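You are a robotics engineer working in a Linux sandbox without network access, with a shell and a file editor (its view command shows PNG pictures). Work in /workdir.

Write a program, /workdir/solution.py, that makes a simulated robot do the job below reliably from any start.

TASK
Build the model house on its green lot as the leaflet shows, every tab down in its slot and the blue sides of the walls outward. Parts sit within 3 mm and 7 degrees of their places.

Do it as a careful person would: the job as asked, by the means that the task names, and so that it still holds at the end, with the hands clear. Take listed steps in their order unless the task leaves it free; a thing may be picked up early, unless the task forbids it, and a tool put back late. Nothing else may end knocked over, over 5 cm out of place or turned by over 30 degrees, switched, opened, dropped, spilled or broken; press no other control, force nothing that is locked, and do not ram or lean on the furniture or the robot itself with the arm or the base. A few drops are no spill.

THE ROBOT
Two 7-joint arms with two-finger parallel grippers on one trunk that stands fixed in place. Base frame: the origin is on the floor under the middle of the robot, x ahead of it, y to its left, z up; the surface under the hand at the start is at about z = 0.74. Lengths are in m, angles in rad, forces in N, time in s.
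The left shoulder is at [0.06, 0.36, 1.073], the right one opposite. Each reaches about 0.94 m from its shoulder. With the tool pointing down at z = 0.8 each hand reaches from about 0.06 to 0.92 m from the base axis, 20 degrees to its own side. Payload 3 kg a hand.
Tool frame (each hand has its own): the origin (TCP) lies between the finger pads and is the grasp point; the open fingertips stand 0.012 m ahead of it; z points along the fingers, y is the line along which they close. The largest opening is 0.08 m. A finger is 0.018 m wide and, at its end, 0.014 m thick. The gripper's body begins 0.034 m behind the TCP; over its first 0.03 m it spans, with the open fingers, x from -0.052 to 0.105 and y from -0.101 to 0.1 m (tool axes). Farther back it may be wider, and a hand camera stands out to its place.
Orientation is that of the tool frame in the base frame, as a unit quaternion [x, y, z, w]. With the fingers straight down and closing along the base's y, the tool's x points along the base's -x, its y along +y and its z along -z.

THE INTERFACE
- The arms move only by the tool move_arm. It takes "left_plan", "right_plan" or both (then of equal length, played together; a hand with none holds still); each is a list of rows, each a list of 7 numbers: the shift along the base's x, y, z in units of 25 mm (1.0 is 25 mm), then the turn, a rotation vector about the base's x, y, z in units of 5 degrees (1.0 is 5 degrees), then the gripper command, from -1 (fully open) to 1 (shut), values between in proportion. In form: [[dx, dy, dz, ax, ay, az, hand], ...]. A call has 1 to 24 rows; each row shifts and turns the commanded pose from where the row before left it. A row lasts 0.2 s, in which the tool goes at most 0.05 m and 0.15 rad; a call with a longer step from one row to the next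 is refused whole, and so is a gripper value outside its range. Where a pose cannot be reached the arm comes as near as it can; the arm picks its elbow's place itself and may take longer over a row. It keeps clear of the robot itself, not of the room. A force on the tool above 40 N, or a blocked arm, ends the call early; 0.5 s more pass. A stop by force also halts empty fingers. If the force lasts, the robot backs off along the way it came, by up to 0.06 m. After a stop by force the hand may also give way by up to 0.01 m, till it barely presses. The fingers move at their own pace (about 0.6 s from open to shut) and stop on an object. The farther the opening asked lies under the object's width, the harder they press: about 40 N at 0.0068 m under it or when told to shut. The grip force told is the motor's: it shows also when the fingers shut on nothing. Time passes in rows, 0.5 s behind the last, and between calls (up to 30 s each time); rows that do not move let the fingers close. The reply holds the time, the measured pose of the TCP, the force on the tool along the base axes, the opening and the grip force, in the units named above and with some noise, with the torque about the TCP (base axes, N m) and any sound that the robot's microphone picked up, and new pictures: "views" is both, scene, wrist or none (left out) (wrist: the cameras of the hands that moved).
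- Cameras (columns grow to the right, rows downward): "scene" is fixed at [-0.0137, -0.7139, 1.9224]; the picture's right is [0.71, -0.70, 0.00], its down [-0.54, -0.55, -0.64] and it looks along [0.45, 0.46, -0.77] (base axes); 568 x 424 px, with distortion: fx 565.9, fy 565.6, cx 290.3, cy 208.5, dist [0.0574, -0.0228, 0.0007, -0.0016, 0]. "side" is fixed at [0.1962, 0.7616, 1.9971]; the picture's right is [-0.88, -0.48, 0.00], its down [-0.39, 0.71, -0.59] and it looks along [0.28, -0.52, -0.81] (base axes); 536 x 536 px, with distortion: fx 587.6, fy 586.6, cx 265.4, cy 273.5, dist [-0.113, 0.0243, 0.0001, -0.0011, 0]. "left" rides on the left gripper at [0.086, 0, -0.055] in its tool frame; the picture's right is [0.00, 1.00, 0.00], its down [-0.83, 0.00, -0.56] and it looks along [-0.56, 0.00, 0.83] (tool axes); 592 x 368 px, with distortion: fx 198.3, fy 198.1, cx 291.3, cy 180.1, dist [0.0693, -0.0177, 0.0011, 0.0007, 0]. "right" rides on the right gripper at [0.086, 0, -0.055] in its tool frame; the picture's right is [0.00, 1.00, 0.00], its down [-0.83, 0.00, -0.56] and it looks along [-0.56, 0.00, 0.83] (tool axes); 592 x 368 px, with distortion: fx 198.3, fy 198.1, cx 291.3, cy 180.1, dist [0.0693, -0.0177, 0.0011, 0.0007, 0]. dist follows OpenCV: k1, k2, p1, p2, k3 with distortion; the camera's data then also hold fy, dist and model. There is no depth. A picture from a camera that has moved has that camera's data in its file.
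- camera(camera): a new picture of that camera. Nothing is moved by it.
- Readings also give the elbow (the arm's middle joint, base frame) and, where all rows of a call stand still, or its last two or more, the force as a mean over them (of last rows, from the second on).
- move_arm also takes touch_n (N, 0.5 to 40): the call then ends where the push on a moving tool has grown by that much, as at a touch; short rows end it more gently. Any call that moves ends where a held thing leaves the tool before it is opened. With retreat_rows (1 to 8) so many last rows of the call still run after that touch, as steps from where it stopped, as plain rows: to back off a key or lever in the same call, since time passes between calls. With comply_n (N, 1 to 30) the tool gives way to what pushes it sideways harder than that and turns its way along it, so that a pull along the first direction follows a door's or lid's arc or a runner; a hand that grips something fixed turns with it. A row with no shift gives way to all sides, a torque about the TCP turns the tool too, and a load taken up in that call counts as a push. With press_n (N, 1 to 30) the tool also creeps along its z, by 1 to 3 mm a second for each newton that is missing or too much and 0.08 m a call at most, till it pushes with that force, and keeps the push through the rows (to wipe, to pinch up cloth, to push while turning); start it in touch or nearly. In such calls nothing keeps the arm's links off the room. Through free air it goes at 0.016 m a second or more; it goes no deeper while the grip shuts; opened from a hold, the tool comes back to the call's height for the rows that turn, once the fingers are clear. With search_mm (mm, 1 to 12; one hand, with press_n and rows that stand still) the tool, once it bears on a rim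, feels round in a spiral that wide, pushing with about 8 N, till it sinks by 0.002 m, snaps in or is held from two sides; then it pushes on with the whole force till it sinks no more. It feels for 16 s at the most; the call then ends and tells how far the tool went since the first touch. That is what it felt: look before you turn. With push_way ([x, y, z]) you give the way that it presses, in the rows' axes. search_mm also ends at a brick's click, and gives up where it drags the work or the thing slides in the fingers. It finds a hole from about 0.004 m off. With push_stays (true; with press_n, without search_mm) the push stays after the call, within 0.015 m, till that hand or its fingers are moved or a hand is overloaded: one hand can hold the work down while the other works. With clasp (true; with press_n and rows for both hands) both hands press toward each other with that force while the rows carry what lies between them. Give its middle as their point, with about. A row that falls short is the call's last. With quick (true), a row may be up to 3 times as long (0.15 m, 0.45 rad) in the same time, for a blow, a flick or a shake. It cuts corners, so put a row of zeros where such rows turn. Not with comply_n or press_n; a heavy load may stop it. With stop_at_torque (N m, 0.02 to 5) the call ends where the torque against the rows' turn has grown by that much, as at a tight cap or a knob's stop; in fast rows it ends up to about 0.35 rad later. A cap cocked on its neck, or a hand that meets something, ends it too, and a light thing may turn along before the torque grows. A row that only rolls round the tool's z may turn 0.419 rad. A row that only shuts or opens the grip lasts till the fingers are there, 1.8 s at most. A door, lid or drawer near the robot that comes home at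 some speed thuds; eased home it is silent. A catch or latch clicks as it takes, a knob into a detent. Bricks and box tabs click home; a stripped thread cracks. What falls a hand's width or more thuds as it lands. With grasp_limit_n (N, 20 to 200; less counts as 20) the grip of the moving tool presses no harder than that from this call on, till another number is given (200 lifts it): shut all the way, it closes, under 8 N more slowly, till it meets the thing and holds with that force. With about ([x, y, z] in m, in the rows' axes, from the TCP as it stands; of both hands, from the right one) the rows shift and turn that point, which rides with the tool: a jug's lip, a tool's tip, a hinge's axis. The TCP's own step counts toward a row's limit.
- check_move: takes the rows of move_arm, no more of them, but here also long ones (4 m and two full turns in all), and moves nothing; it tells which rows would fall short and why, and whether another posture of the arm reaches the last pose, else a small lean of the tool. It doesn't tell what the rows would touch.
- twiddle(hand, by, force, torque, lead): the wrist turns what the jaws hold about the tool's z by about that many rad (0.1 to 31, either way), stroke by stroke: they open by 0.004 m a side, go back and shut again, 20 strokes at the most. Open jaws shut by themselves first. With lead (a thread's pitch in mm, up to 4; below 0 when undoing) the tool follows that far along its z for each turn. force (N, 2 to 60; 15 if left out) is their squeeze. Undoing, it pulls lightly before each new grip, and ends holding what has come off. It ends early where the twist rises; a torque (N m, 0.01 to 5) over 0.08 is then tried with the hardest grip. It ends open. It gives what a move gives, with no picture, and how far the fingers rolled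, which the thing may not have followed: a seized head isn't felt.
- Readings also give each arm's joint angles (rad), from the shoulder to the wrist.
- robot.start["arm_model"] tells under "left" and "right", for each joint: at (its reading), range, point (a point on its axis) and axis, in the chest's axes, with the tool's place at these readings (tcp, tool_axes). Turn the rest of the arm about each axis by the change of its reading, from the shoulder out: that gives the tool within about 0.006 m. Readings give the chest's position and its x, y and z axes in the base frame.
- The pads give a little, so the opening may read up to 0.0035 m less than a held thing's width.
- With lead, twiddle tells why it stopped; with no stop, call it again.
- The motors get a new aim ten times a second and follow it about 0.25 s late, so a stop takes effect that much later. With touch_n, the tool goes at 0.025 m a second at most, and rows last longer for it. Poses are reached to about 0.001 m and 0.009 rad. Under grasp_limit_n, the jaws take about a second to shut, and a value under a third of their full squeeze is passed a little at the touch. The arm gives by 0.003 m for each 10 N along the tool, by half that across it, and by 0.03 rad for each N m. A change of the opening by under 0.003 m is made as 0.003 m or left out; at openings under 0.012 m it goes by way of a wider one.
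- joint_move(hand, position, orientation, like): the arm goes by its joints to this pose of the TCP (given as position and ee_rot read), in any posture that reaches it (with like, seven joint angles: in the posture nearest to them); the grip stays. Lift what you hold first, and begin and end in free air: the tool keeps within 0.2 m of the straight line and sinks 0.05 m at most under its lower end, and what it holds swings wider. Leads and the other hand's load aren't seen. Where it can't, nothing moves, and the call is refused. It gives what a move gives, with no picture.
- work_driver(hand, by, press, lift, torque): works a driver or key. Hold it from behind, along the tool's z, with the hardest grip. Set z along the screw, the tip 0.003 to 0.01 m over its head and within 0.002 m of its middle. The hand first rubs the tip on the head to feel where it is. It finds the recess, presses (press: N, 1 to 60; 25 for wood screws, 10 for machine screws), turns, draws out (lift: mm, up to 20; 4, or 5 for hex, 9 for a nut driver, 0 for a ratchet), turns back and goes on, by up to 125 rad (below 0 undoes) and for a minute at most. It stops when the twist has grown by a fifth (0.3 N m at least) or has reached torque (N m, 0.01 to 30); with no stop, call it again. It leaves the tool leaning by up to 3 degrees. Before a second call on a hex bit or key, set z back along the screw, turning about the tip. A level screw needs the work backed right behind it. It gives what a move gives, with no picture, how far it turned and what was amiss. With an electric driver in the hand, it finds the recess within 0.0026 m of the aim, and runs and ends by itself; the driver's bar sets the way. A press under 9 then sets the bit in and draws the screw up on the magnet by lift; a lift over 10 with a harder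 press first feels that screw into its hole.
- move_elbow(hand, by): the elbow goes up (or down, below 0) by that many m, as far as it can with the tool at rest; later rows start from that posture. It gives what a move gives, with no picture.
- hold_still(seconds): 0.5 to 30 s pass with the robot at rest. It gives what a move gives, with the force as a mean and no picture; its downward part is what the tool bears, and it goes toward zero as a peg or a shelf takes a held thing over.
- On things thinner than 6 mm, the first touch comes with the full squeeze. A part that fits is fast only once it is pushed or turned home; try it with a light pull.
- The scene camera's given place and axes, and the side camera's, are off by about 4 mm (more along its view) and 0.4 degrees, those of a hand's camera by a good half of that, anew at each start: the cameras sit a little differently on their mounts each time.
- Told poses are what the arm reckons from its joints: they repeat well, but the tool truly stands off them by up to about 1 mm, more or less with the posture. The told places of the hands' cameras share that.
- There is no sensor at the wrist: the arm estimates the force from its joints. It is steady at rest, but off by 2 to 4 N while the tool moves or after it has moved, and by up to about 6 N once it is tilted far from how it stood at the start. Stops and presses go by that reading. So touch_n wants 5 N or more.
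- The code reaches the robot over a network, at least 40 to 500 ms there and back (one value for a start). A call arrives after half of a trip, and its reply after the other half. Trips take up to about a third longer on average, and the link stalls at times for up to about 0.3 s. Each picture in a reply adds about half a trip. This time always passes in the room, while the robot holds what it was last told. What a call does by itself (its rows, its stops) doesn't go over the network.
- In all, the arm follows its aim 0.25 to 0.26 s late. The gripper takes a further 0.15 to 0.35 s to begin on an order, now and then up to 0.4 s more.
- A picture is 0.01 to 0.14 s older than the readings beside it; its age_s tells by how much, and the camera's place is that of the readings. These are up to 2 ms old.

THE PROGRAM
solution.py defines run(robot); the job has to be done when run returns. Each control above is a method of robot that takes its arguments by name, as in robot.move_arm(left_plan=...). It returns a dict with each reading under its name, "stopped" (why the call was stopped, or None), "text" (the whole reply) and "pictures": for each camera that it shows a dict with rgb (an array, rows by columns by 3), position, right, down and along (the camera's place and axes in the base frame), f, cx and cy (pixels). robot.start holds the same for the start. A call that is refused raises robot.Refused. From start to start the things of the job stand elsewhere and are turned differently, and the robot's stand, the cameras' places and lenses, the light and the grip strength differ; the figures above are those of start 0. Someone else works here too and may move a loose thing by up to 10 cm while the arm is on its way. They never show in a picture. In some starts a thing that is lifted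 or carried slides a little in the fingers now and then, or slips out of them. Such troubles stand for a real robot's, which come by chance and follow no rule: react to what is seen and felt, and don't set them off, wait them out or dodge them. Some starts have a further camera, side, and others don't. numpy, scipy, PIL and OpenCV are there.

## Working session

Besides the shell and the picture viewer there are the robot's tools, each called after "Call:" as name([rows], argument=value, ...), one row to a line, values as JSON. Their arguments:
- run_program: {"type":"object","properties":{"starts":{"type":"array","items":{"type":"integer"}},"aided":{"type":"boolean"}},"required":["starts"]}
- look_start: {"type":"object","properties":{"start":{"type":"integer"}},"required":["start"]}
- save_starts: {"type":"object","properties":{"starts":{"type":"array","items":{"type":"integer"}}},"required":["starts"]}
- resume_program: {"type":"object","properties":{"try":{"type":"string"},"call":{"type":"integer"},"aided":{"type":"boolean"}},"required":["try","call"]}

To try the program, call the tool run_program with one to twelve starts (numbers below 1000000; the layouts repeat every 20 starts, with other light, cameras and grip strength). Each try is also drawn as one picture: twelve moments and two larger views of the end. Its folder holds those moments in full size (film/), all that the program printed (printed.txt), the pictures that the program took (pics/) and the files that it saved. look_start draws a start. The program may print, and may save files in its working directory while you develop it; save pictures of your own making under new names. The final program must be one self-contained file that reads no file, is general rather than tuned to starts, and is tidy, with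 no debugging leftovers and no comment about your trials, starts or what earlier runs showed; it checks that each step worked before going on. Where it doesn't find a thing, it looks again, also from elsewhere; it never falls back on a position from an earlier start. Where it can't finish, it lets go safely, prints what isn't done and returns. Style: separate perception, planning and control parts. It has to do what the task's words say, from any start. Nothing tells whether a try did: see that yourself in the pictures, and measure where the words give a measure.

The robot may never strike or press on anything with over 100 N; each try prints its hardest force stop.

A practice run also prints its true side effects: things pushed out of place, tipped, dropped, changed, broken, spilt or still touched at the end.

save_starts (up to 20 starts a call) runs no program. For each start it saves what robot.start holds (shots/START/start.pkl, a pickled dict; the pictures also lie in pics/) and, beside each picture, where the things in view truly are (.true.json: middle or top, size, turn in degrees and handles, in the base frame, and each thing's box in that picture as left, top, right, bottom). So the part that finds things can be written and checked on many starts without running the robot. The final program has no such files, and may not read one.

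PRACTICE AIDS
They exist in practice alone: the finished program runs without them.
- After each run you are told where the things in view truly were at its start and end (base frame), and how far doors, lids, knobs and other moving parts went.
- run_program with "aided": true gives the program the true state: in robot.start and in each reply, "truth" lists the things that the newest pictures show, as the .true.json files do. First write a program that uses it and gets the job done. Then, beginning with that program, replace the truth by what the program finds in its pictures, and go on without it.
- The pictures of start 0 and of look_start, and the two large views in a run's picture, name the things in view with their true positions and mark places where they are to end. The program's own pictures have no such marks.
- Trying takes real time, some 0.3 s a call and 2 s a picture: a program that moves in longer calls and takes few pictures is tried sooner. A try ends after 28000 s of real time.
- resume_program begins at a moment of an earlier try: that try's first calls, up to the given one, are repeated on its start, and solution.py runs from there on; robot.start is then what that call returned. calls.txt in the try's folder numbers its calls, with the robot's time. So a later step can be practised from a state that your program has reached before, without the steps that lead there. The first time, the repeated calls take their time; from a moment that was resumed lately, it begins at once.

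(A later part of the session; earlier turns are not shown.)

```bash
cd /workdir && sed -n 1,400p src/c_perception.py
```

```text
# =============================================================================================
# Perception
# =============================================================================================

# A colour is told relative to the table's: the logarithm of its brightness, and of its red and
# its blue over its green. Each paint is a mixture of (share, three means, three spreads).
PAINT_COLOURS = {
    TABLE: [(0.7, 0.0, 0.0, 0.0, 0.12, 0.012, 0.015), (0.3, -0.25, 0.005, -0.005, 0.22, 0.02, 0.025)],
    WHITE: [(0.42, 0.25, 0.03, -0.065, 0.18, 0.015, 0.02), (0.45, -0.25, 0.035, -0.075, 0.32, 0.025, 0.035),
            (0.13, -1.0, 0.05, -0.12, 0.3, 0.035, 0.035)],
    BLUE: [(0.68, -0.7, -0.23, 0.07, 0.32, 0.05, 0.038), (0.22, -0.95, -0.1, 0.02, 0.35, 0.07, 0.06),
           (0.1, -1.35, -0.27, 0.0, 0.25, 0.05, 0.06)],
    GLASS: [(0.6, -1.3, -0.26, -0.04, 0.3, 0.08, 0.09), (0.4, -1.1, 0.0, -0.05, 0.4, 0.1, 0.09)],
    RED: [(0.5, -0.55, 0.65, -0.06, 0.35, 0.22, 0.05), (0.25, -0.7, 0.35, -0.12, 0.5, 0.17, 0.08),
          (0.25, -1.3, 0.78, -0.22, 0.4, 0.1, 0.09)],
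    WOOD: [(0.52, -0.05, 0.16, -0.29, 0.18, 0.025, 0.045), (0.36, -0.6, 0.17, -0.31, 0.35, 0.035, 0.055),
           (0.12, -1.3, 0.23, -0.42, 0.3, 0.04, 0.06)],
    FLOOR: [(0.55, -0.3, 0.28, -0.37, 0.28, 0.04, 0.055), (0.45, -1.15, 0.23, -0.3, 0.35, 0.045, 0.07)],
    LAWN: [(0.8, -0.42, -0.25, -0.56, 0.16, 0.025, 0.04), (0.2, -0.8, -0.22, -0.53, 0.3, 0.05, 0.08)],
    SOIL: [(1.0, -1.35, 0.2, -0.16, 0.25, 0.07, 0.09)],
    SLOT: [(0.6, -1.35, 0.05, -0.34, 0.5, 0.2, 0.2), (0.4, -1.7, 0.11, -0.08, 0.5, 0.07, 0.08)],
    SLATE: [(0.7, -0.6, -0.01, 0.025, 0.18, 0.015, 0.018), (0.3, -1.1, 0.02, -0.03, 0.28, 0.05, 0.08)],
    PINK: [(1.0, -0.15, 0.39, 0.11, 0.24, 0.035, 0.03)],
    LEAF: [(0.7, -0.9, -0.27, -0.43, 0.25, 0.05, 0.07), (0.3, -1.45, -0.27, -0.43, 0.22, 0.06, 0.11)],
    BARK: [(1.0, -0.9, 0.2, -0.21, 0.3, 0.06, 0.07)],
    PAPER: [(0.7, 0.25, 0.04, -0.09, 0.2, 0.025, 0.04), (0.3, -0.3, 0.0, -0.15, 0.45, 0.12, 0.2)],
    BRICK: [(0.35, -1.1, -0.01, 0.02, 0.26, 0.02, 0.02), (0.35, -1.2, 0.03, -0.14, 0.22, 0.11, 0.07),
            (0.3, -1.6, -0.14, -0.2, 0.3, 0.09, 0.16)],
}
DARK_FLOOR = 8.0
# Colours are quantised on a scale that is finest near grey.
COLOUR_SCALE = np.array([2.0, 0.08, 0.08], np.float32)
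COLOUR_LOW = np.array([-0.95, -2.8, -3.1], np.float32)
COLOUR_STEP = np.array([0.03, 0.1, 0.1], np.float32)
COLOUR_BINS = (46, 62, 55)


def colour_odds():
    """For every paint, the log-likelihood of every quantised colour."""
    axes = [scale * np.sinh(low + step * (np.arange(bins) + 0.5))
            for scale, low, step, bins in zip(COLOUR_SCALE, COLOUR_LOW, COLOUR_STEP, COLOUR_BINS)]
    odds = np.zeros((len(PAINT_COLOURS) + 1, np.prod(COLOUR_BINS)), np.float32)
    for paint, mixture in PAINT_COLOURS.items():
        density = 0
        for share, *numbers in mixture:
            bells = [np.exp(-0.5 * ((axis - mean) / spread) ** 2) / (2.507 * spread)
                     for axis, mean, spread in zip(axes, numbers[:3], numbers[3:])]
            density = density + share * np.einsum('i,j,k->ijk', *bells).ravel()
        odds[paint] = np.log(density + 0.3)
    odds[ANYTHING] = 1.0
    return odds


def typical_tone(mixture):
    _, light, red, blue = mixture[0][:4]
    return np.exp(light - (red + blue) / 3 + np.array([red, 0, blue]))


COLOUR_ODDS = colour_odds()
PAINT_TONES = np.array([np.ones(3)] + [typical_tone(PAINT_COLOURS[paint]) for paint in sorted(PAINT_COLOURS)])


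def colour_of(logs):
    return np.stack([logs.mean(-1), logs[..., 0] - logs[..., 1], logs[..., 2] - logs[..., 1]], -1)


class Canvas:
    """What a pinhole camera would see of the known things: the paint and 1 / depth of each pixel."""
    NEAREST = 0.015

    def __init__(self, lens, paint, nearness):
        self.lens, self.paint, self.nearness = lens, paint, nearness

    def copy(self):
        return Canvas(self.lens, self.paint.copy(), self.nearness.copy())

    def draw(self, things, camera):
        for thing in things:
            relative = inverse(camera) @ thing.pose
            eye = inverse(relative)[:3, 3]
            for lift, patches in ((1.0, thing.kind.faces), (1.0001, thing.kind.decals)):
                for patch in patches:
                    distance = (patch.points[0] - eye) @ patch.normal
                    if distance < -1e-5:
                        plane = relative[:3, :3] @ patch.normal * (lift / distance)
                        self.fill(apply(relative, patch.points), plane, patch.paint)
        return self

    def cropped(self, points):
        """The part of a polygon that lies in front of the camera."""
        depths, kept = points[:, 2] - self.NEAREST, []
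        if depths.min() >= 0:
            return points
        for k in range(len(points)):
            if depths[k - 1] * depths[k] < 0:
                kept.append(points[k] + (points[k - 1] - points[k]) * depths[k] / (depths[k] - depths[k - 1]))
            if depths[k] >= 0:
                kept.append(points[k])
        return np.array(kept)

    def fill(self, points, plane, paint):
        if points[:, 2].max() < self.NEAREST:
            return
        points = self.cropped(points)
        nearest, farthest = points[:, 2].min(), points[:, 2].max()
        focal, centre = self.lens
        pixels = points[:, :2] / points[:, 2:] * focal + centre
        x0, y0 = np.maximum(pixels.min(0), 0).astype(int)
        x1, y1 = np.minimum(pixels.max(0) + 2, self.paint.shape[::-1]).astype(int)
        if x1 <= x0 or y1 <= y0:
            return
        mask = np.zeros((y1 - y0, x1 - x0), np.uint8)
        cv2.fillConvexPoly(mask, np.round((pixels - (x0, y0)) * 16).astype(np.int32), 1, shift=4)
        nearness = ((np.arange(x0, x1) - centre[0]) * (plane[0] / focal) + plane[2]
                    + (np.arange(y0, y1)[:, None] - centre[1]) * (plane[1] / focal))
        nearness = np.clip(nearness, 1 / farthest, 1.0001 / nearest)
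        front = (mask > 0) & (nearness > self.nearness[y0:y1, x0:x1])
        self.nearness[y0:y1, x0:x1][front] = nearness[front]
        self.paint[y0:y1, x0:x1][front] = paint


class Table:
    """The table top: its height and the corners of the part known to be there."""

    def __init__(self):
        self.height, self.low, self.high = 0.74, np.array([0.35, -0.55]), np.array([1.1, 0.55])

    def grid(self, low, high, cell):
        xs, ys = [np.arange(low[k], high[k], cell) for k in (0, 1)]
        return np.stack(np.meshgrid(xs, ys, [self.height], indexing='ij'), -1)[:, :, 0].astype(np.float32)

    def find_edges(self, views):
        """Its near and side edges are the innermost steps in brightness that run all the way along."""
        xs, steps = self.brightness_steps(views, (0.2, -0.45), (0.4, 0.45), 0)
        self.low[0] = xs[steps > 0.08].max(initial=0.28)
        ys, steps = self.brightness_steps(views, (0.45, -0.95), (1.05, 0.95), 1)
        for corner, side in ((self.low, -1), (self.high, 1)):
            corner[1] = side * np.abs(ys[(side * ys > 0.45) & (steps > 0.08)]).min(initial=0.75)

    def brightness_steps(self, views, low, high, axis):
        """Places along one axis, and the typical change in brightness at each."""
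        grid, steps = np.moveaxis(self.grid(low, high, 5 * MM), axis, 1), []
        for view in views:
            local = apply(inverse(view.camera), grid)
            index = view.index(view.pixels(local))
            light = np.where(view.blind.take(index) | (local[..., 2] < 0.05), np.nan, view.rgb[..., 1].take(index))
            steps.append(np.abs(np.log((light[:, 2:] + DARK_FLOOR) / (light[:, :-2] + DARK_FLOOR))))
        return grid[0, 1:-1, axis], np.ma.median(np.ma.masked_invalid(np.vstack(steps)), 0).filled(0)


class Eye:
    """What has been learnt about one hand's camera: its true place on the mount, and its colour cast."""

    def __init__(self):
        self.mount = np.eye(4)
        self.table_colour = None


class View:
    """One picture of a hand's camera, undistorted, with its colours told relative to the table's."""

    def __init__(self, eye, picture, robot_parts, things, table):
        self.eye, self.slack, self.table = eye, np.eye(4), table
        axes = np.array([picture['right'], picture['down'], picture['along']]).T
        self.told = pose(Rotation.from_matrix(axes).as_matrix(), picture['position'])
        self.focal, self.centre = picture['f'], np.array([picture['cx'], picture['cy']]) - 0.5
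        self.size = np.array(picture['rgb'].shape[1::-1])
        lenses = [np.array([[self.focal, 0, self.centre[0]], [0, focal_y, self.centre[1]], [0, 0, 1]])
                  for focal_y in (picture.get('fy', self.focal), self.focal)]
        maps = cv2.initUndistortRectifyMap(lenses[0], np.array(picture.get('dist', [0.0] * 5), float), None,
                                           lenses[1], tuple(self.size), cv2.CV_32FC1)
        rgb = cv2.remap(np.ascontiguousarray(picture['rgb']), *maps, cv2.INTER_CUBIC)
        self.blind = self.blind_spots(maps, robot_parts)
        self.rgb = cv2.GaussianBlur(rgb, (0, 0), 0.6)
        logs = np.log(self.rgb.astype(np.float32) + DARK_FLOOR)
        self.table_colour = self.balance(logs, things)
        colours = colour_of(logs - self.table_colour.astype(np.float32))
        bins = ((np.arcsinh(colours / COLOUR_SCALE) - COLOUR_LOW) / COLOUR_STEP).astype(np.int32)
        self.code = np.ravel_multi_index(np.moveaxis(bins, -1, 0), COLOUR_BINS, mode='clip').astype(np.int32)
        self.backdrop = self.inland = self.odds = None

    @property
    def camera(self):
        return self.told @ self.eye.mount @ self.slack

    def blank(self):
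        shape = self.size[::-1]
        return Canvas((self.focal, self.centre), np.zeros(shape, np.uint8), np.full(shape, 0.1, np.float32))

    def blind_spots(self, maps, robot_parts):
        """Pixels that show the robot itself or lie outside the picture."""
        hidden = self.blank().draw(robot_parts, self.camera).nearness > 0.1
        hidden |= (maps[0] < 0) | (maps[0] > self.size[0] - 1) | (maps[1] < 0) | (maps[1] > 0.92 * self.size[1])
        hidden[[0, -1]] = hidden[:, [0, -1]] = True
        return cv2.dilate(hidden.astype(np.uint8), np.ones((7, 7), np.uint8)) > 0

    def bare_table(self):
        canvas, camera = self.blank(), self.camera.astype(np.float32)
        across, down = [((np.arange(n) - c) / self.focal).astype(np.float32) for n, c in zip(self.size, self.centre)]
        rays = [row[0] * across + row[1] * down[:, None] + row[2] for row in camera[:3]]
        nearness = np.maximum(rays[2] / np.float32(self.table.height - camera[2, 3]), 0.1)
        canvas.paint[:] = TABLE
        for k in (0, 1):
            reach = camera[k, 3] + rays[k] / nearness
            canvas.paint[(reach < self.table.low[k]) | (reach > self.table.high[k])] = ANYTHING
        canvas.nearness[:] = nearness
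        return canvas

    def balance(self, logs, things):
        """The table's colour in this picture: the commonest grey where the table ought to be."""
        logs = logs[::3, ::3][((self.bare_table().draw(things, self.camera).paint == TABLE) & ~self.blind)[::3, ::3]]
        colours, known = colour_of(logs), self.eye.table_colour
        if len(logs) < 300:
            return np.full(3, 4.9) if known is None else known
        cast = np.median(colours[:, 1:], 0) if known is None else colour_of(known)[1:]
        for tolerance in (0.04, 0.03, 0.02):
            grey = (np.abs(colours[:, 1:] - cast) < tolerance).all(1) & (colours[:, 0] > 4.1)
            if grey.sum() < 300:
                return np.median(logs, 0) if known is None else known
            if known is None:
                cast = np.median(colours[grey, 1:], 0)
        tint = np.array([cast[0], 0, cast[1]])
        self.eye.table_colour = np.percentile(colours[grey, 0], 65) + tint - tint.mean()
        return self.eye.table_colour

    def expect(self, things):
        """Take these things as known, so that only what they don't explain counts as evidence."""
        self.backdrop = self.bare_table().draw([thing for thing in things if thing.pose is not None], self.camera)
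        self.backdrop.nearness[self.blind] = 1000
        self.backdrop.paint[self.backdrop.paint == PAPER] = ANYTHING
        nearby = [grow(self.backdrop.paint, np.ones((5, 5), np.uint8)) for grow in (cv2.dilate, cv2.erode)]
        self.inland = nearby[0] == nearby[1]
        self.odds = np.max([COLOUR_ODDS[paint, self.code] - doubt
                            for paint, doubt in zip([self.backdrop.paint, *nearby], (0, 0.7, 0.7))], 0)

    def pixels(self, local):
        """Pixel places of points in the camera's frame."""
        return local[..., :2] * (self.focal / np.maximum(local[..., 2:], 1e-3)) + self.centre

    def index(self, pixels):
        """Flat indices of pixel places; what falls outside lands on the blind border."""
        columns = np.clip(pixels[..., 0] + 0.5, 0, self.size[0] - 1).astype(np.int32)
        return np.clip(pixels[..., 1] + 0.5, 0, self.size[1] - 1).astype(np.int32) * self.size[0] + columns

    def evidence(self, local, paints):
        """How much better these paints explain the picture at these points, and which are in sight."""
        index = self.index(self.pixels(local))
        in_sight = (local[..., 2] > 0.02) & (self.backdrop.nearness.take(index) * (local[..., 2] - 2 * MM) < 1)
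        gain = COLOUR_ODDS.take(paints * COLOUR_ODDS.shape[1] + self.code.take(index)) - self.odds.take(index)
        return np.clip(gain, -3, np.float32(3) * (self.backdrop.paint.take(index) != ANYTHING)) * in_sight, in_sight


def colour_scores(kind, poses, views, samples):
    """For each pose: the evidence summed over the pixels the thing would cover, and their number."""
    skin = kind.skin
    points, normals, paints = skin.point[:samples], skin.normal[:samples], skin.paint[:samples]
    scores, covered = np.zeros((2, len(poses)))
    for view in views:
        relative = (inverse(view.camera) @ poses).astype(np.float32)
        axes, origins = relative[:, :3, :3], relative[:, None, :3, 3]
        local = points @ axes.transpose(0, 2, 1) + origins
        eyes = -(origins @ axes)[:, 0]
        facing = eyes @ normals.T - (points * normals).sum(1)
        seen = skin.seen[((eyes - kind.body.middle) @ SIGHT_LINES.T).argmax(1), :samples]
        gain, in_sight = view.evidence(local, paints)
        area = np.maximum(facing, 0) * (seen & in_sight) / np.maximum(local[..., 2], 0.02) ** 3
        area *= view.focal ** 2 * skin.area / len(points)
        scores += (gain * area).sum(1)
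        covered += area.sum(1)
    return scores, covered


def match_edges(view, thing, canvas, reach):
    """Look across each edge of the thing that is in sight for the edge in the picture, up to `reach` px off."""
    edge, relative = thing.kind.outline, inverse(view.camera) @ thing.pose
    to_eye = inverse(relative)[:3, 3] - edge.point
    contour = (to_eye * edge.beyond).sum(1) <= 0
    local = apply(relative, edge.point)
    live = np.flatnonzero(((to_eye * edge.normal).sum(1) > 0) & (contour | ~edge.rounded) & (local[:, 2] > 0.02))
    local = local[live]
    pixels = view.pixels(local)
    stroke = view.pixels(local + edge.tangent[live] @ relative[:3, :3].T * edge.length[live, None]) - pixels
    outward = unit(stroke[:, ::-1] * (-1, 1))
    inner, outer = view.index(pixels - 1.0 * outward), view.index(pixels + 2.0 * outward)
    nearness = np.maximum(canvas.nearness.take(inner), canvas.nearness.take(outer))
    clear = (nearness * (local[:, 2] - 6 * MM) < 1) & (canvas.paint.take(inner) == edge.paint[live])
    live, local, pixels, outward, outer = live[clear], local[clear], pixels[clear], outward[clear], outer[clear]
    if not len(live):
        return None
    offsets = np.arange(-reach - 1, reach + 1.01, 0.5)
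    places = (pixels[:, None] + offsets[:, None] * outward[:, None]).astype(np.float32)
    profile = cv2.remap(view.rgb, places, None, cv2.INTER_LINEAR) * np.exp(-view.table_colour)
    slope = profile[:, 3:] + profile[:, 2:-1] - profile[:, 1:-2] - profile[:, :-3]
    offsets = (offsets[3:] + offsets[:-3]) / 2
    contrast = PAINT_TONES[canvas.paint.take(outer)] - PAINT_TONES[edge.paint[live]]
    strength = np.maximum((slope * unit(contrast)[:, None]).sum(2), 0.6 * np.linalg.norm(slope, axis=2))
    before, peak, after = strength[:, :-2], strength[:, 1:-1], strength[:, 2:]
    merit = np.where((peak >= before) & (peak > after), np.sqrt(peak), 0) * np.exp(-0.7 * (offsets[1:-1] / reach) ** 2)
    best = np.arange(len(live)), merit.argmax(1)
    miss = offsets[1:-1][best[1]] + 0.25 * (before - after)[best] / np.minimum((before + after - 2 * peak)[best], -1e-6)
    push = np.c_[outward, -(outward * local[:, :2]).sum(1) / local[:, 2]] * (view.focal / local[:, 2:])
    return SimpleNamespace(
        point=apply(view.camera, local), push=push @ view.camera[:3, :3].T, miss=np.clip(miss, -reach, reach),
        sure=np.clip(peak[best] / (0.11 * np.sqrt(profile.mean((1, 2)) + 0.05)) - 0.3, 0, 1) * (merit[best] > 0),
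        blur=np.hypot(0.7, 0.5 * MM * view.focal / local[:, 2]),
        weight=np.linalg.norm(stroke[clear], axis=1) * np.where(contour[live], 1, 0.5)
        * np.where(contrast.any(1), 1, 0.4))


class Freedom:
    """A small unknown motion in a given frame, and how far it is expected to go (mm, degrees)."""

    def __init__(self, frame, shifts, turns):
        self.frame, self.step = frame, np.zeros(6)
        self.spread = np.r_[np.broadcast_to(shifts, 3) * MM, np.broadcast_to(turns, 3) * DEG]

    @property
    def motion(self):
        return shift(self.step[:3]) @ turn(self.step[3:])

    def moved(self, T):
        return self.frame @ self.motion @ inverse(self.frame) @ T


def leverage(frame, edges):
    """How each matched edge moves in the picture with a small motion in this frame."""
    return np.c_[edges.push @ frame[:3, :3], np.cross(edges.point - frame[:3, 3], edges.push) @ frame[:3, :3]]


def adjust(fits, views, reaches=(4, 3, 2, 2), slacks=None, mounts=None):
    """Fit things to the edges in the views, whose backdrops must leave them out.

    fits, slacks and mounts give a Freedom for each thing, view and eye that may move.
    """
    slacks, mounts = slacks or {}, mounts or {}
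    freedoms = [*fits.values(), *slacks.values(), *mounts.values()]
    columns = {id(freedom): slice(6 * k, 6 * k + 6) for k, freedom in enumerate(freedoms)}
    stiffness = np.concatenate([freedom.spread for freedom in freedoms]) ** -2.0
    starts = {thing: thing.pose for thing in fits}
    starts.update({view: view.slack for view in slacks})
    starts.update({eye: eye.mount for eye in mounts})
    for reach in reaches:
        rows, misses, weights = [np.zeros((0, len(stiffness)))], [[]], [[]]
        for view in views:
            canvas = view.backdrop.copy().draw(fits, view.camera)
            for thing, freedom in fits.items():
                edges = match_edges(view, thing, canvas, reach)
                if edges is None:
                    continue
                row = np.zeros((len(edges.miss), len(stiffness)))
                row[:, columns[id(freedom)]] = leverage(freedom.frame @ freedom.motion, edges)
                for wobble in (slacks.get(view), mounts.get(view.eye)):
                    if wobble:
                        row[:, columns[id(wobble)]] = -leverage(view.camera, edges)
                rows.append(row)
                misses.append(edges.miss)
                weights.append(0.05 * edges.sure * edges.weight / edges.blur ** 4)
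        rows, misses, weights = np.vstack(rows), np.concatenate(misses), np.concatenate(weights)
        steps, change = np.concatenate([freedom.step for freedom in freedoms]), np.zeros(len(stiffness))
        for tolerance in (0.6 * reach, 0.4 * reach, 0.25 * reach):
            weighted = rows.T * (weights / (1 + ((misses - rows @ change) / tolerance) ** 2))
            change = np.linalg.solve(weighted @ rows + np.diag(stiffness), weighted @ misses - stiffness * steps)
        for freedom in freedoms:
            freedom.step = freedom.step + change[columns[id(freedom)]]
        for thing, freedom in fits.items():
            thing.pose = freedom.moved(starts[thing])
        for view, freedom in slacks.items():
            view.slack = starts[view] @ freedom.motion
        for eye, freedom in mounts.items():
            eye.mount = starts[eye] @ freedom.motion


def judge(thing, views):
    """How well the thing at its pose explains the views, whose backdrops must leave it out."""
    (score,), (covered,) = colour_scores(thing.kind, thing.pose[None], views, None)
    length = found = 0
    for view in views:
        edges = match_edges(view, thing, view.backdrop.copy().draw([thing], view.camera), 2)
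        if edges is not None:
            length += edges.weight.sum()
            found += edges.weight @ (edges.sure * np.exp(-0.5 * (edges.miss / edges.blur) ** 2))
    colour, edges = score / max(covered, 1), found / max(length, 1)
    return SimpleNamespace(score=max(score + 0.5 * covered, 0) * edges ** 2, covered=covered, colour=colour,
                           edges=edges, good=edges > 0.57 and colour > (0.1 if edges > 0.72 else 0.5) and covered > 100)


class Relief:
    """The height of the known things over the table, seen from straight above."""
    CELL, ABOVE = 3 * MM, 60.0

    def __init__(self, things, table):
        self.table, self.corner = table, np.array([0.1, 1.0])
        camera = shift(self.corner, table.height + self.ABOVE) @ turn(EX, np.pi)
        canvas = Canvas((self.ABOVE / self.CELL, np.zeros(2)), np.zeros((670, 400), np.uint8),
                        np.full((670, 400), 1 / self.ABOVE))
        self.heights = camera[2, 3] - 1 / canvas.draw(things, camera).nearness

    def at(self, points):
```

```bash
cd /workdir && sed -n 401,760p src/c_perception.py
```

```text
        cells = ((points[..., :2] - self.corner) * (1, -1) / self.CELL + 0.5).astype(int)
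        return self.heights[np.clip(cells[..., 1], 0, 669), np.clip(cells[..., 0], 0, 399)]

    def rest(self, kind, poses):
        """The poses lowered or raised until they touch."""
        points = kind.body.wire[::len(kind.body.wire) // 100 + 1] @ poses[:, :3, :3].transpose(0, 2, 1)
        points += poses[:, None, :3, 3]
        poses = poses.copy()
        poses[:, 2, 3] += (self.at(points) - points[..., 2]).max(1)
        return poses


def lowest(kind, poses):
    return (poses[..., 2, :3] @ kind.body.corners.T).min(-1) + poses[..., 2, 3]


def unexplained_spots(kind, views, table, count, near=None):
    """The places (x, y) that show most of this kind's colours where no known thing accounts for them."""
    cell = 6 * MM
    low, high = table.low, table.high
    if near is not None:
        low, high = np.maximum(low, near[0][:2] - near[1]), np.minimum(high, near[0][:2] + near[1])
    if (high - low < 2 * cell).any():
        return []
    grid = table.grid(low, high, cell)
    paints = np.flatnonzero(np.bincount(kind.skin.paint) > 0.15 * len(kind.skin.paint))
    strength = np.zeros(grid.shape[:2], np.float32)
    for height in (6, 20, 35, 55, 75, 100):
        total, seen = 0, 1
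        for view in views:
            local = apply(inverse(view.camera).astype(np.float32), grid + np.float32(height * MM) * EZ)
            gains, in_sight = zip(*[view.evidence(local, paint) for paint in paints])
            total, seen = total + np.max(gains, 0), seen + in_sight[0]
        strength = np.maximum(strength, total / seen - 0.5)
    strength = cv2.GaussianBlur(strength.astype(np.float32), (0, 0), 0.35 * kind.body.radius / cell)
    spots = []
    while len(spots) < count and strength.max() > 0.02:
        spots.append(grid[np.unravel_index(strength.argmax(), strength.shape)][:2].astype(float))
        strength[np.linalg.norm(grid[..., :2] - spots[-1], axis=2) < 0.9 * kind.body.radius] = 0
    return spots


def scatter(poses, middle, shifts, turns, rng):
    """The poses with random shifts and random turns about the given middle, of these spreads."""
    turned = poses.copy()
    turned[:, :3, :3] = Rotation.from_rotvec(rng.normal(size=(len(poses), 3)) * turns).as_matrix() @ poses[:, :3, :3]
    turned[:, :3, 3] += (poses[:, :3, :3] - turned[:, :3, :3]) @ middle + rng.normal(size=(len(poses), 3)) * shifts
    return turned


def distinct(kind, poses, scores, count, apart):
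    """The best poses that do not just repeat one another."""
    probes = np.c_[kind.body.middle + np.vstack([np.eye(3), -np.eye(3)]) * 0.7 * kind.body.radius, np.ones(6)].T
    if len(kind.twins) > 2:
        probes = probes[:, [2, 5]]
    order = np.argsort(-scores)[:50 * count]
    marks = (poses[order] @ probes)[:, :3]
    alive, chosen = np.ones(len(order), bool), []
    while alive.any() and len(chosen) < count:
        chosen.append(order[alive.argmax()])
        for twin in kind.twins[:2]:
            alive &= np.linalg.norm(marks - (poses[chosen[-1]] @ twin @ probes)[:3], axis=1).max(1) > apart
    return poses[chosen]


def climb(kind, poses, views, table, level, rng):
    """Improve guesses by colour alone, trying ever smaller random changes on ever fewer of them."""
    radius, middle = kind.body.radius, kind.body.middle
    poses = distinct(kind, poses, colour_scores(kind, poses, views, 100)[0], 24, 0.5 * radius)
    for size, count, samples in ((0.2, 24, 100), (0.15, 16, 150), (0.1, 12, 200), (0.08, 8, 300), (0.05, 6, 400),
                                 (0.035, 5, 500), (0.025, 4, 600), (0.015, 4, 800)):
        poses, brood = poses[:count], 600 // count // (1 + samples // 400)
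        tilting = (np.arange(brood * len(poses)) % 2)[:, None] * (not level)
        spread = np.where(np.arange(brood * len(poses)) % brood, size, 0)[:, None] * np.where(EZ, tilting, 1)
        turns = 1.3 * spread[:, :1] * np.where(EZ, 1, tilting)
        tries = scatter(np.repeat(poses, brood, 0), middle, spread * radius, turns, rng)
        if not level:
            tries[:, 2, 3] += np.maximum(0, np.minimum(table.height, np.repeat(lowest(kind, poses), brood))
                                         - lowest(kind, tries))
        scores = colour_scores(kind, tries, views, samples)[0].reshape(len(poses), brood)
        best = scores.argmax(1) + brood * np.arange(len(poses))
        poses = distinct(kind, tries[best], scores.max(1), count, 0.15 * radius)
    return poses


def level_freedom(thing, reach=5):
    return Freedom(shift(thing.middle), (reach, reach, 0.15), (0.04, 0.04, reach))


def loose_freedom(thing):
    return Freedom(shift(thing.middle), 4, 8)


def held_freedom(tool):
    return Freedom(tool, (2, 0.25, 2), (0.5, 3, 0.5))


def view_freedom():
    return Freedom(np.eye(4), 1.2, 0.25)


def nearest_rest(kind, rest, at):
    """The orientation nearest to that of a pose in which the thing lies on the same side as in `rest`."""
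    downs = kind.twins[:, :3, :3] @ -rest[2, :3]
    return bring(at[:3, :3] @ downs[(downs @ -at[2, :3]).argmax()], -EZ) @ pose(at[:3, :3])


def rested_pose(thing, table):
    """The nearest pose in which the thing could rest on the bare table."""
    kind = thing.kind
    rested = min((nearest_rest(kind, rest, thing.pose) for rest in kind.rests), key=lambda at: angle_between(at, thing.pose))
    rested[:3, 3] = thing.middle - apply(rested, kind.body.middle)
    rested[2, 3] += table.height - lowest(kind, rested)
    return rested


def polish(kind, guess, views, table, level=False):
    """Fit a guess to the edges; returns the thing so posed and how well it fits."""
    thing = Thing(kind, guess)
    adjust({thing: level_freedom(thing) if level else loose_freedom(thing)}, views)
    fit = judge(thing, views)
    rested = Thing(kind, rested_pose(thing, table))
    if not level and angle_between(rested.pose, thing.pose) < 14 * DEG and abs(rested.middle - thing.middle)[2] < 6 * MM:
        adjust({rested: level_freedom(rested)}, views, (3, 2, 2))
        rested_fit = judge(rested, views)
        rested_fit.score += 0.08 * abs(rested_fit.score)
        if rested_fit.score > fit.score:
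            return rested, rested_fit
    return thing, fit


def best_of(candidates):
    return max(candidates, key=lambda pair: pair[1].score)


def favoured(candidate, factor):
    candidate[1].score *= factor
    return candidate


def turn_over(thing, fit, views, table, level=False):
    """Of a fitted thing and the same turned end for end, the one that fits best."""
    candidates, middle = [(thing, fit)], thing.kind.body.middle
    for axis in np.eye(3)[2 if level else 0:]:
        if len(thing.kind.twins) == 1 or axis[0]:
            flipped = thing.pose @ shift(middle) @ turn(axis, np.pi) @ shift(-middle)
            candidates.append(polish(thing.kind, flipped, views, table, level))
    return best_of(candidates)


def search(kind, views, known, table, near=None, level=False, hint=None):
    """The best pose of a thing of this kind in the views, on the whole table or `near` (point, radius).

    Returns the thing and its fit, or None. A `level` thing stands upright on the table; a `hint`
    is the pose in which it was last seen.
    """
    rng, found = np.random.default_rng(len(views)), []
    for view in views:
        view.expect(known)
    berths = np.array([host.pose @ at @ flip for host in known for name, at in host.kind.berths
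                       if name == kind.name for flip in HALF_TURN])
    if hint is not None:
        found.append(polish(kind, hint, views, table, level))
        kept = [at for at in berths if distance_between(at, hint) < 4 * MM
                and angle_between(nearest_twin(kind, at, hint), hint) < 8 * DEG]
        found.append(favoured(polish(kind, kept[0], views, table, True), 1.3) if kept
                     else turn_over(*found[0], views, table, level))
    if len(berths):
        found += [favoured(polish(kind, guess, views, table, True), 1.1)
                  for guess in distinct(kind, berths, colour_scores(kind, berths, views, None)[0], 2, 5 * MM)]
    radius, middle, relief = kind.body.radius, kind.body.middle, Relief([] if level else known, table)
    turns = np.array([spin @ rest for rest in kind.rests[:1 if level else None] for spin in ANY_TURN])
    for spot in unexplained_spots(kind, views, table, 4 if near else 9, near):
        if found and best_of(found)[1].good and best_of(found)[1].edges > 0.65:
            break
        poses = np.repeat(turns, 900 // len(turns), 0)
        if not level:
            poses = np.vstack([poses, scatter(poses[::2], middle, 0, 0.6, rng)])
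        poses[:, :3, 3] = np.r_[spot, 0] - poses[:, :3, :3] @ middle
        poses = relief.rest(kind, scatter(poses, middle, 0.2 * radius * (1 - EZ), 0.1 * EZ, rng))
        best = best_of(polish(kind, guess, views, table, level) for guess in climb(kind, poses, views, table, level, rng))
        found.append(turn_over(*best, views, table, level))
    return best_of(found) if found else None


def find_stand(views, table):
    """The leaflet's stand: it faces the robot from the far side of the table."""
    for view in views:
        view.expect([])
    poses = np.array([flat_pose(x, y, table.height, yaw * DEG) for x in np.arange(0.9, 1.25, 0.025)
                      for y in np.arange(-0.4, 0.41, 0.05) for yaw in range(-30, 31, 10)])
    guesses = climb(SHEET_FOOT, poses, views, table, True, np.random.default_rng(0))
    return best_of(polish(STAND, guess, views, table, True) for guess in guesses)[0].pose


class World:
    """What is believed to stand where."""

    def __init__(self):
        self.table = Table()
        self.stand, self.lot, self.rack, self.strip = [Thing(kind) for kind in (STAND, LOT, RACK, STRIP)]
        self.parts = [Thing(kind) for kind, _, _ in LEAFLET_STEPS]

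    @property
    def bases(self):
        return [self.lot, self.rack, self.strip]

    def known(self, *left_out):
        return [thing for thing in [self.stand, *self.bases, *self.parts]
                if thing.pose is not None and thing not in left_out]

    def riders(self, base):
        """The parts that stand in the slots of a base."""
        if base.pose is None:
            return []
        return [part for part in self.parts if part.pose is not None and any(
            name == part.kind.name and distance_between(base.pose @ at, part.pose) < 4 * MM
            for name, at in base.kind.berths)]

    def move(self, thing, to):
        for rider in self.riders(thing):
            rider.pose = to @ inverse(thing.pose) @ rider.pose
        thing.pose = to

    def find(self, thing, views, near=None, margin=0):
        """Search the views for the thing; take over the best pose if it fits well, and `margin` times better than before.

        Returns whether it does, and where the best pose lies (None if nothing looks like the thing).
        """
        known = self.known(thing, *self.riders(thing))
        found = search(thing.kind, views, known, self.table, near, thing in self.bases, thing.pose)
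        if found is None:
            return False, None
        best, fit = self.fit_loaded(thing, found[0].pose, views, known) if thing in self.bases else found
        sure = fit.good and (not margin or fit.score > margin * judge(thing, views).score)
        if sure:
            self.move(thing, best.pose)
        return sure, best.middle

    def fit_loaded(self, base, at, views, known):
        """Fit a base with the parts that stand in it: they hide much of it, and tell which end is which."""
        cargo = list(zip(RACK_ORDER, RACK_SLOTS)) if base is self.rack and base.pose is None else [
            (rider.kind, inverse(base.pose) @ rider.pose) for rider in self.riders(base)]
        at = max(at @ base.kind.twins, key=lambda T: sum(
            colour_scores(kind, (T @ slot)[None], views, None)[0][0] for kind, slot in cargo))
        for view in views:
            view.expect(known + [Thing(kind, at @ slot) for kind, slot in cargo])
        return polish(base.kind, at, views, self.table, True)

    def fill_rack(self):
        """Until each is looked at, the walls are taken to stand in the rack as the kit is packed."""
        waiting = list(self.parts)
        for kind, slot in zip(RACK_ORDER, RACK_SLOTS):
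            waiting.pop([part.kind for part in waiting].index(kind)).pose = self.rack.pose @ slot

    def absent(self, views, *left_out):
        """The known things whose colours are missing where the views should show them."""
        for view in views:
            view.expect(self.known())
        absent = []
        for thing in self.known(self.stand, *left_out):
            skin, expected, met = thing.kind.skin, 0, 0
            for view in views:
                relative = inverse(view.camera) @ thing.pose
                local = apply(relative, skin.point)
                index = view.index(view.pixels(local))
                area = np.maximum(-dot(local, skin.normal @ relative[:3, :3].T), 0) / np.maximum(local[:, 2], 0.02) ** 3
                area *= view.inland.take(index) & (np.abs(view.backdrop.nearness.take(index) * local[:, 2] - 1) < 0.015)
                area *= (local[:, 2] > 0.04) * view.focal ** 2 * skin.area / len(local)
                expected += area.sum()
                met += area @ (COLOUR_ODDS[skin.paint, view.code.take(index)] > 0)
            if expected > 80 and met < 0.55 * expected:
                absent.append(thing)
        return absent

    def review(self, views, *left_out):
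        """Find again whatever is no longer where it was."""
        for thing in self.absent(views, *left_out):
            if thing in self.bases or thing in self.absent(views, *left_out):
                self.find(thing, views, (thing.middle, 0.15), margin=2)

    def calibrate(self, views):
        """Fit the lot and the cameras' true places on their mounts together."""
        for view in views:
            view.expect(self.known(self.lot))
        adjust({self.lot: Freedom(self.lot.pose, (5, 5, 2), (0.1, 0.1, 3))}, views, (5, 4, 3, 2, 2),
               {view: Freedom(np.eye(4), 0.3, 0.08) for view in views},
               {view.eye: Freedom(np.eye(4), (2, 2, 4), 0.35) for view in views})
        rise = self.lot.pose[2, 3] - LOT_HEIGHT - self.table.height
        self.table.height += rise
        for thing in self.known(self.lot):
            thing.pose = shift(0, 0, rise) @ thing.pose

    def confirm(self, part, view):
        """Whether a close view shows everything as it is believed to be; it trims the part's pose."""
        view.expect(self.known(part))
        trimmed = Thing(part.kind, part.pose)
        adjust({trimmed: Freedom(shift(part.middle), (1.2, 1.2, 0.5), (0.7, 0.7, 1.5))}, [view], (5, 4, 3, 2))
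        if not judge(trimmed, [view]).good:
            return False
        part.pose = trimmed.pose
        return True

    def fit_in_hand(self, part, tool, views, with_lot=False):
        """Fit a held part, which can only have slid and turned between the pads. Returns whether it fits well."""
        believed, rng, best = part.pose, np.random.default_rng(0), None
        for view in views:
            view.expect(self.known(part))
        slid = np.array([tool @ shift(x * MM, 0, z * MM) @ turn(EY, angle * DEG) @ inverse(tool) @ believed
                         for x, z, angle in rng.normal(size=(900, 3)) * rng.choice([[2, 2, 2], [5, 5, 6], [8, 8, 25]], 900)])
        for guess in (believed, *distinct(part.kind, slid, colour_scores(part.kind, slid, views, 500)[0], 3, 3 * MM)):
            trial = Thing(part.kind, guess)
            adjust({trial: held_freedom(tool)}, views, (5, 4, 3, 2), {view: view_freedom() for view in views[1:]})
            fit = judge(trial, views)
            if best is None or fit.score > 1.1 * best[1].score:
                best = trial, fit
            for view in views:
                view.slack = np.eye(4)
        if not best[1].good:
            return False
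        part.pose = best[0].pose
        return not with_lot or self.fit_with_lot(part, held_freedom(tool), views[0], views[1:])[1].good

    def fit_with_lot(self, part, freedom, own, others):
        """Fit a part and the lot together. The `own` view sets the frame; the others may be a little off it."""
        views, lot = [own, *others], Thing(LOT, self.lot.pose)
        for view in views:
            view.expect(self.known(self.lot, part))
            view.slack = np.eye(4)
        adjust({part: freedom, lot: Freedom(lot.pose, (2, 2, 0.8), (0.15, 0.15, 1))}, views, (5, 4, 3, 2, 2),
               {view: view_freedom() for view in others})
        for view in views:
            view.expect(self.known(self.lot))
        lot_fit = judge(lot, views)
        if lot_fit.good:
            riders = [rider for rider in self.riders(self.lot) if rider is not part]
            for thing in [*riders, self.lot]:
                thing.pose = lot.pose @ inverse(self.lot.pose) @ thing.pose
        for view in views:
            view.expect(self.known(part))
        return judge(part, views), lot_fit
```

```bash
cd /workdir && sed -n 1,330p src/d_planning.py
```

```text
# =============================================================================================
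# Planning
# =============================================================================================

MARGINS = {FINGER: 0.8 * MM, PALM: 2.5 * MM, WRIST: 10 * MM, LIMB: 10 * MM}
WIDEST = 79 * MM
BACK_OFF = 45 * MM
ARM_BERTH = 12 * MM
LEEWAY = 1.8 * MM


class Setback(Exception):
    """Something did not go as planned; the step is taken up again from what is then seen."""


class Impasse(Exception):
    """The job cannot be taken any further."""


class Arm:
    """Reach and shape of one arm, taken to work with its elbow up."""

    def __init__(self, name, start):
        model = start['arm_model'][name]
        points, axes = np.array(model['point']), np.array(model['axis'])
        hand = np.array(model['tcp']) - points[4]
        self.name, self.first_angles = name, np.array(model['at'])
        self.points, self.axes = start['chest position'] + points @ start['chest axes'], axes @ start['chest axes']
        self.shoulder = self.points[0]
        self.upper, self.fore = np.linalg.norm([points[3] - points[0], points[4] - points[3]], axis=1)
        self.kink = np.arccos(abs(unit(points[4] - points[3]) @ axes[4]))
        self.hand_length, self.wrist_offset = abs(hand @ axes[6]), np.linalg.norm(np.cross(hand, axes[6]))
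        self.roll_middle = -np.mean(model['range'][6]) * (axes[6] @ model['tool_axes'][2])
        self.roll_limit = np.ptp(model['range'][6]) / 2
        self.side = np.sign(self.shoulder[1])
        self.parking = shift(0.36, 0.5 * self.side, 1.1) @ turn(EY, np.pi)
        self.parked = self.shape(self.parking, WIDEST)

    def links(self, positions, along):
        """Wrist, elbow and wrist angles with the tool at these positions, pointing along these directions."""
        heel = positions - self.hand_length * along
        forearm = unit(unit(heel - self.shoulder) - 0.6 * EZ)
        for _ in range(4):
            outward = unit(forearm - dot(forearm, along)[..., None] * along)
            wrist = heel - self.wrist_offset * outward
            stretch = np.linalg.norm(wrist - self.shoulder, axis=-1, keepdims=True)
            line = (wrist - self.shoulder) / stretch
            up = unit(EZ - line * line[..., 2:])
            rise, dip = [np.arccos(np.clip((a ** 2 + stretch ** 2 - b ** 2) / (2 * a * stretch), -1, 1))
                         for a, b in ((self.upper, self.fore), (self.fore, self.upper))]
            forearm = np.cos(dip + self.kink) * line - np.sin(dip + self.kink) * up
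        hinge = np.cross(outward, along)
        return SimpleNamespace(
            wrist=wrist, elbow=self.shoulder + self.upper * (np.cos(rise) * line + np.sin(rise) * up), hinge=hinge,
            outward=outward, spare=self.upper + self.fore - stretch[..., 0],
            bend=np.arccos(np.clip(dot(forearm, along), -1, 1)),
            twist=np.arccos(np.clip(dot(np.cross(up, line), hinge), -1, 1)))

    def links_at(self, angles):
        """Wrist, elbow and the wrist's hinge at these joint angles."""
        moved = [np.eye(4)]
        for point, axis, change in zip(self.points, self.axes, angles - self.first_angles):
            moved.append(moved[-1] @ shift(point) @ turn(axis, change) @ shift(-point))
        return SimpleNamespace(wrist=apply(moved[5], self.points[5]), elbow=apply(moved[3], self.points[3]),
                               hinge=moved[5][:3, :3] @ self.axes[5])

    def plain_posture(self, tool):
        """Joint angles like those at the start, with the whole arm turned toward the tool."""
        way, angles = tool[:3, 3] - self.shoulder, self.first_angles * (1, 1, 0, 1, 0, 1, 1)
        angles[0] = np.arctan2(way[1], way[0]) * self.axes[0, 2]
        return angles

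    def roll(self, tools, links):
        """The last joint's angle from the middle of its range."""
        side = tools[..., :3, 0]
        angle = np.arctan2(-dot(side, links.hinge), -dot(side, links.outward))
        return (angle - self.roll_middle + np.pi) % (2 * np.pi) - np.pi

    def strain(self, tools):
        """How awkward these tool poses are for the arm; infinite where it cannot take them."""
        links = self.links(tools[..., :3, 3], tools[..., :3, 2])
        roll = np.abs(self.roll(tools, links)) / self.roll_limit
        way = links.wrist - self.shoulder
        inward = np.arctan2(-self.side * way[..., 1], way[..., 0])
        able = ((links.spare > 0.006) & (links.spare < 0.46) & (links.bend > 0.15) & (links.bend < 2.7)
                & (links.twist < 2.0) & (roll < 0.93) & (links.wrist[..., 0] > 0.2) & (inward < 64 * DEG))
        strain = (1.5 * np.exp(-np.abs(links.spare) / 0.015) + np.exp((links.spare - 0.46) / 0.04)
                  + np.exp((inward - 60 * DEG) / (7 * DEG))
                  + 2 * np.exp(-links.bend / 0.22) + 0.5 * links.twist ** 2 + 0.2 * roll ** 2 + 1.5 * roll ** 12)
        return np.where(able, strain, np.inf)

    def sweep(self, start, goal):
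        """Tool poses on a straight line, turning the way round that the last joint allows."""
        ends = np.array([start, goal])
        rolls = self.roll(ends, self.links(ends[:, :3, 3], ends[:, :3, 2])) + self.roll_middle
        swing = max(abs(rolls[1] - rolls[0]), angle_between(start, goal))
        count = int(max(distance_between(start, goal) / 0.02, swing / 0.14)) + 1
        share = np.arange(1, count + 1)[:, None] / count
        positions = start[:3, 3] + share * (goal[:3, 3] - start[:3, 3])
        along = unit(start[:3, 2] + share * (goal[:3, 2] - start[:3, 2]) - 0.4 * share * (1 - share) * EZ)
        links, angles = self.links(positions, along), rolls[0] + share * (rolls[1] - rolls[0])
        side = -np.cos(angles) * links.outward - np.sin(angles) * links.hinge
        return frames(np.cross(along, side), along, positions)

    def shape(self, tool, opening, angles=None):
        """The arm's parts with the tool at this pose, fingers first."""
        links = self.links(tool[:3, 3], tool[:3, 2]) if angles is None else self.links_at(angles)
        limbs = [Thing(LIMB, shift(far) @ bring(EZ, near - far))
                 for far, near in ((links.wrist, links.elbow), (links.elbow, self.shoulder))]
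        return [*gripper(tool, opening), Thing(WRIST, shift(links.wrist) @ bring(EZ, links.hinge)), *limbs]


def gripper(tool, opening):
    return [*fingers(tool, opening), Thing(PALM, tool)]


def backed(tool, distance):
    return tool @ shift(0, 0, -distance)


class Obstacles:
    """Things to keep clear of, the table under them if one is given, and an arm to give a wider berth."""

    def __init__(self, things, table=None, arm=()):
        self.things, self.floor = [*things, *arm], table.height if table else -np.inf
        self.berths = np.repeat([0, ARM_BERTH], [len(things), len(arm)])
        self.middles = np.array([thing.middle for thing in self.things]).reshape(-1, 3)
        self.radii = np.array([thing.kind.body.radius for thing in self.things])

    def room(self, movers, plenty=6 * MM, enough=0):
        """The least clearance that the movers have beyond their margins, told between `enough` and `plenty`."""
        least = plenty
        for mover in movers:
            body, margin = mover.kind.body, MARGINS.get(mover.kind, 0)
            least = min(least, lowest(mover.kind, mover.pose) - self.floor - margin)
            rough = body.distance(apply(inverse(mover.pose), self.middles)) - self.radii - self.berths
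            for k in np.flatnonzero(rough < least + margin):
                if least < enough:
                    return least
                thing, spare = self.things[k], margin + self.berths[k]
                least = min(least, gap(body, mover.pose, thing.kind.body, thing.pose, max(least + spare, 0)) - spare)
        return least

    def hidden(self, points, eye):
        hidden = np.zeros(len(points), bool)
        way = points.mean(0) - eye
        nearest = eye + np.clip((self.middles - eye) @ way / (way @ way), 0, 1)[:, None] * way
        spread = np.linalg.norm(points - points.mean(0), axis=1).max()
        for k in np.flatnonzero(np.linalg.norm(self.middles - nearest, axis=1) < self.radii + spread):
            inward = inverse(self.things[k].pose)
            hidden |= self.things[k].kind.body.hides(apply(inward, points), apply(inward, eye), 1 * MM)
        return hidden


class Grasps:
    """Ways to hold a part: tool poses in its frame, the widths held, and what speaks against each."""

    # Points on the gripper's leading surfaces; the last column tells which finger they ride with.
    PROBES = np.array(
        [(x, y, -34, 0) for x in (-17, 17) for y in range(-100, 101, 10)]
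        + [(*corner, 0) for corner in box(17, 101, (-100, -100)) [::2] + box((-52, 110), 15, (-80, -48))]
        + [(x, side * y, z, side) for side in (-1, 1) for x in (-9, 9) for y, z in ((3, 12), (17, 12), (29, -22))],
        np.float32)

    def __init__(self, poses, widths, costs):
        self.poses, self.widths, self.costs = np.array(poses), np.array(widths), np.array(costs)

    def unlike(self, failed):
        """The same grasps, with those marked down that are like the failed ones."""
        costs = self.costs.copy()
        for grasp in failed:
            apart = (self.poses - grasp)[:, :3] / (0.6, 0.6, 0.6, 12 * MM)
            costs += 1.5 * np.exp(-(apart ** 2).sum((1, 2)))
        return Grasps(self.poses, self.widths, costs)

    def probes(self, tools, chosen):
        points = self.PROBES[:, :3] * np.float32(MM) + (
            self.widths[chosen, None] / 2 * self.PROBES[:, 3])[..., None].astype(np.float32) * EY.astype(np.float32)
        tools = tools.astype(np.float32)
        return points @ tools[:, :3, :3].transpose(0, 2, 1) + tools[:, None, :3, 3]


@lru_cache(None)
def grasps_of(kind):
    poses, widths, costs = [], [], []
    weight, angles = kind.skin.point.mean(0), np.arange(24)[:, None] * 15 * DEG
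    for point, axis, width in kind.grips:
        point = np.array(point) * MM
        first = EY if abs(axis[2]) > 0.99 else unit(axis * axis[2] - EZ)
        along = np.cos(angles) * first + np.sin(angles) * np.cross(axis, first)
        lever = np.linalg.norm((point - weight) * (1, 1, 0.3))
        for back in (0, 4 * MM, 8 * MM, 10.8 * MM):
            for tool in frames(axis, along, point - back * along):
                x, y, z = np.abs(apply(inverse(tool), kind.body.wire) - (0, 0, -70 * MM)).T
                if not ((x < 20 * MM) & (y < 103 * MM) & (z < 38 * MM)).any():
                    poses += [tool, tool @ HALF_TURN[1]]
                    widths += [width * MM] * 2
                    costs += [lever / 0.025 + 0.8 * (back / 0.01) ** 2] * 2
    return Grasps(poses, widths, costs)


class Destination:
    """Poses in which a part may be let go, what speaks against each, and the side it comes in from."""

    def __init__(self, seats, costs, side=np.zeros(3)):
        self.seats, self.costs, self.side = np.array(seats), np.array(costs, float), side


def in_order(costs, tries):
    """Indices of the finite costs, cheapest first."""
    order = np.argsort(costs, axis=None)[:tries]
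    return zip(*np.unravel_index(order[np.isfinite(costs.take(order))], costs.shape))


def cheapest(plans, among):
    """The cheapest of the first few plans, or None."""
    return min(itertools.islice(filter(None, plans), among), key=lambda plan: plan.cost, default=None)


def tightness(room):
    return 1.5 * (1 - room / (6 * MM)) ** 2


class Transfer:
    """Plans how one part gets from where it is to a destination: in one hand, or handed to the other."""

    def __init__(self, world, arms, part, destination, failed_grasps):
        self.world, self.arms, self.part, self.destination = world, arms, part, destination
        self.scene = Obstacles(world.known(part), world.table)
        self.scenes = {arm: Obstacles(world.known(part), world.table, other.parked) for arm, other in zip(arms, arms[::-1])}
        self.relief = Relief(world.known(part), world.table)
        self.relief.heights = cv2.erode(self.relief.heights, np.ones((3, 3), np.uint8))
        self.itself = Obstacles([Thing(part.kind, np.eye(4))])
        self.grasps = grasps_of(part.kind).unlike(failed_grasps)
        for name in ('seat_costs', 'openings', 'can_pick', 'can_place'):
            setattr(self, name, lru_cache(None)(getattr(self, name)))

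    def rough_costs(self, arm, at, grasps):
        """What speaks against each grasp with the part at this pose, by the quick tests alone."""
        tools = at @ grasps.poses
        costs = np.where(tools[:, 2, 2] < -0.4, 3.4 * (1 + tools[:, 2, 2]), np.inf)
        live = np.flatnonzero(np.isfinite(costs))
        costs[live] += arm.strain(tools[live])
        live = np.flatnonzero(np.isfinite(costs))
        points = grasps.probes(tools[live], live)
        costs[live[(points[..., 2] < self.relief.at(points) - 0.5 * MM).any(1)]] = np.inf
        return costs

    def seat_costs(self, arm, grasps):
        return np.array([self.rough_costs(arm, seat, grasps) for seat in self.destination.seats]
                        ) + self.destination.costs[:, None]

    def openings(self, n):
        """The openings, widest first, with which the gripper gets on and off the part in this grasp."""
        grasp, width = self.grasps.poses[n], self.grasps.widths[n]
        if Obstacles([Thing(FINGER, finger.pose) for finger in fingers(grasp, width + 1.5 * MM)]).room(
                self.itself.things, 1 * MM) < 0:
            return []
        return [opening for opening in np.clip([width + 16 * MM, width + 9 * MM], 14 * MM, WIDEST)
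                if all(self.itself.room(gripper(backed(grasp, back), opening), 1 * MM) >= 0
                       for back in (0, 0.012, 0.028))]

    def way_room(self, arm, tool, opening, aside, leeway=0):
        """The room for the hand at a tool pose, on its way back from there, and shifted aside; or None."""
        least = 6 * MM
        for at in (tool, backed(tool, 0.015), backed(tool, BACK_OFF), shift(aside) @ tool):
            if not np.isfinite(arm.strain(at)):
                return None
            least = min(least, self.scenes[arm].room(arm.shape(at, opening), enough=-leeway))
            if least < -leeway:
                return None
        return least

    def can_pick(self, arm, n):
        tool = self.part.pose @ self.grasps.poses[n]
        plans = []
        for opening in self.openings(n):
            room = self.way_room(arm, tool, opening, 0.03 * EZ)
            if room is not None:
                slack = (opening - self.grasps.widths[n]) / 2
                plans.append(SimpleNamespace(arm=arm, grasp=self.grasps.poses[n], width=self.grasps.widths[n],
                                             opening=opening, cost=tightness(min(room, slack))))
        return cheapest(plans, 2)

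    def can_place(self, arm, k, n):
        return self.openings(n) and self.placing(arm, k, self.grasps.poses[n], self.grasps.widths[n])

    def placing(self, arm, k, grasp, width, leeway=0):
        seat, opening = self.destination.seats[k], np.clip(width + 9 * MM, 14 * MM, WIDEST)
        room = self.way_room(arm, seat @ grasp, opening, self.destination.side + 0.03 * EZ, leeway)
        return None if room is None else SimpleNamespace(seat=seat, index=k, opening=opening, cost=tightness(room))

    def direct(self):
        """A grasp with which one hand can both take the part and put it in its place."""
        picks = np.array([self.rough_costs(arm, self.part.pose, self.grasps) for arm in self.arms]) + self.grasps.costs
        costs = picks[:, None] + np.array([self.seat_costs(arm, self.grasps) for arm in self.arms])

        def plans():
            for a, k, n in in_order(costs, 2500):
                pick = self.can_pick(self.arms[a], n)
                place = pick and self.can_place(self.arms[a], k, n)
                if place:
                    yield SimpleNamespace(pick=pick, cost=costs[a, k, n] + pick.cost + place.cost)

        return cheapest(plans(), 14)

    def by_handover(self):
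        """A grasp with which one hand can take the part and pass it to the other."""
        costs = np.array([self.rough_costs(arm, self.part.pose, self.grasps) for arm in self.arms]) + self.grasps.costs

        def plans():
            tried = []
            for a, n in in_order(costs, 600):
                grasp = self.grasps.poses[n]
                repeated = any(a == b and distance_between(grasp, other) < 8 * MM and angle_between(grasp, other) < 0.4
                               for b, other in tried)
                pick = not repeated and len(tried) < 30 and self.can_pick(self.arms[a], n)
                if pick:
                    tried.append((a, grasp))
                    passing = self.handover(self.arms[a], grasp, pick.width)
                    if passing:
                        yield SimpleNamespace(pick=pick, cost=costs[a, n] + pick.cost + passing.cost + 2.5)

        return cheapest(plans(), 4)

    def pick(self):
        plans = [self.direct()]
        if not plans[0] or plans[0].cost > 7:
```

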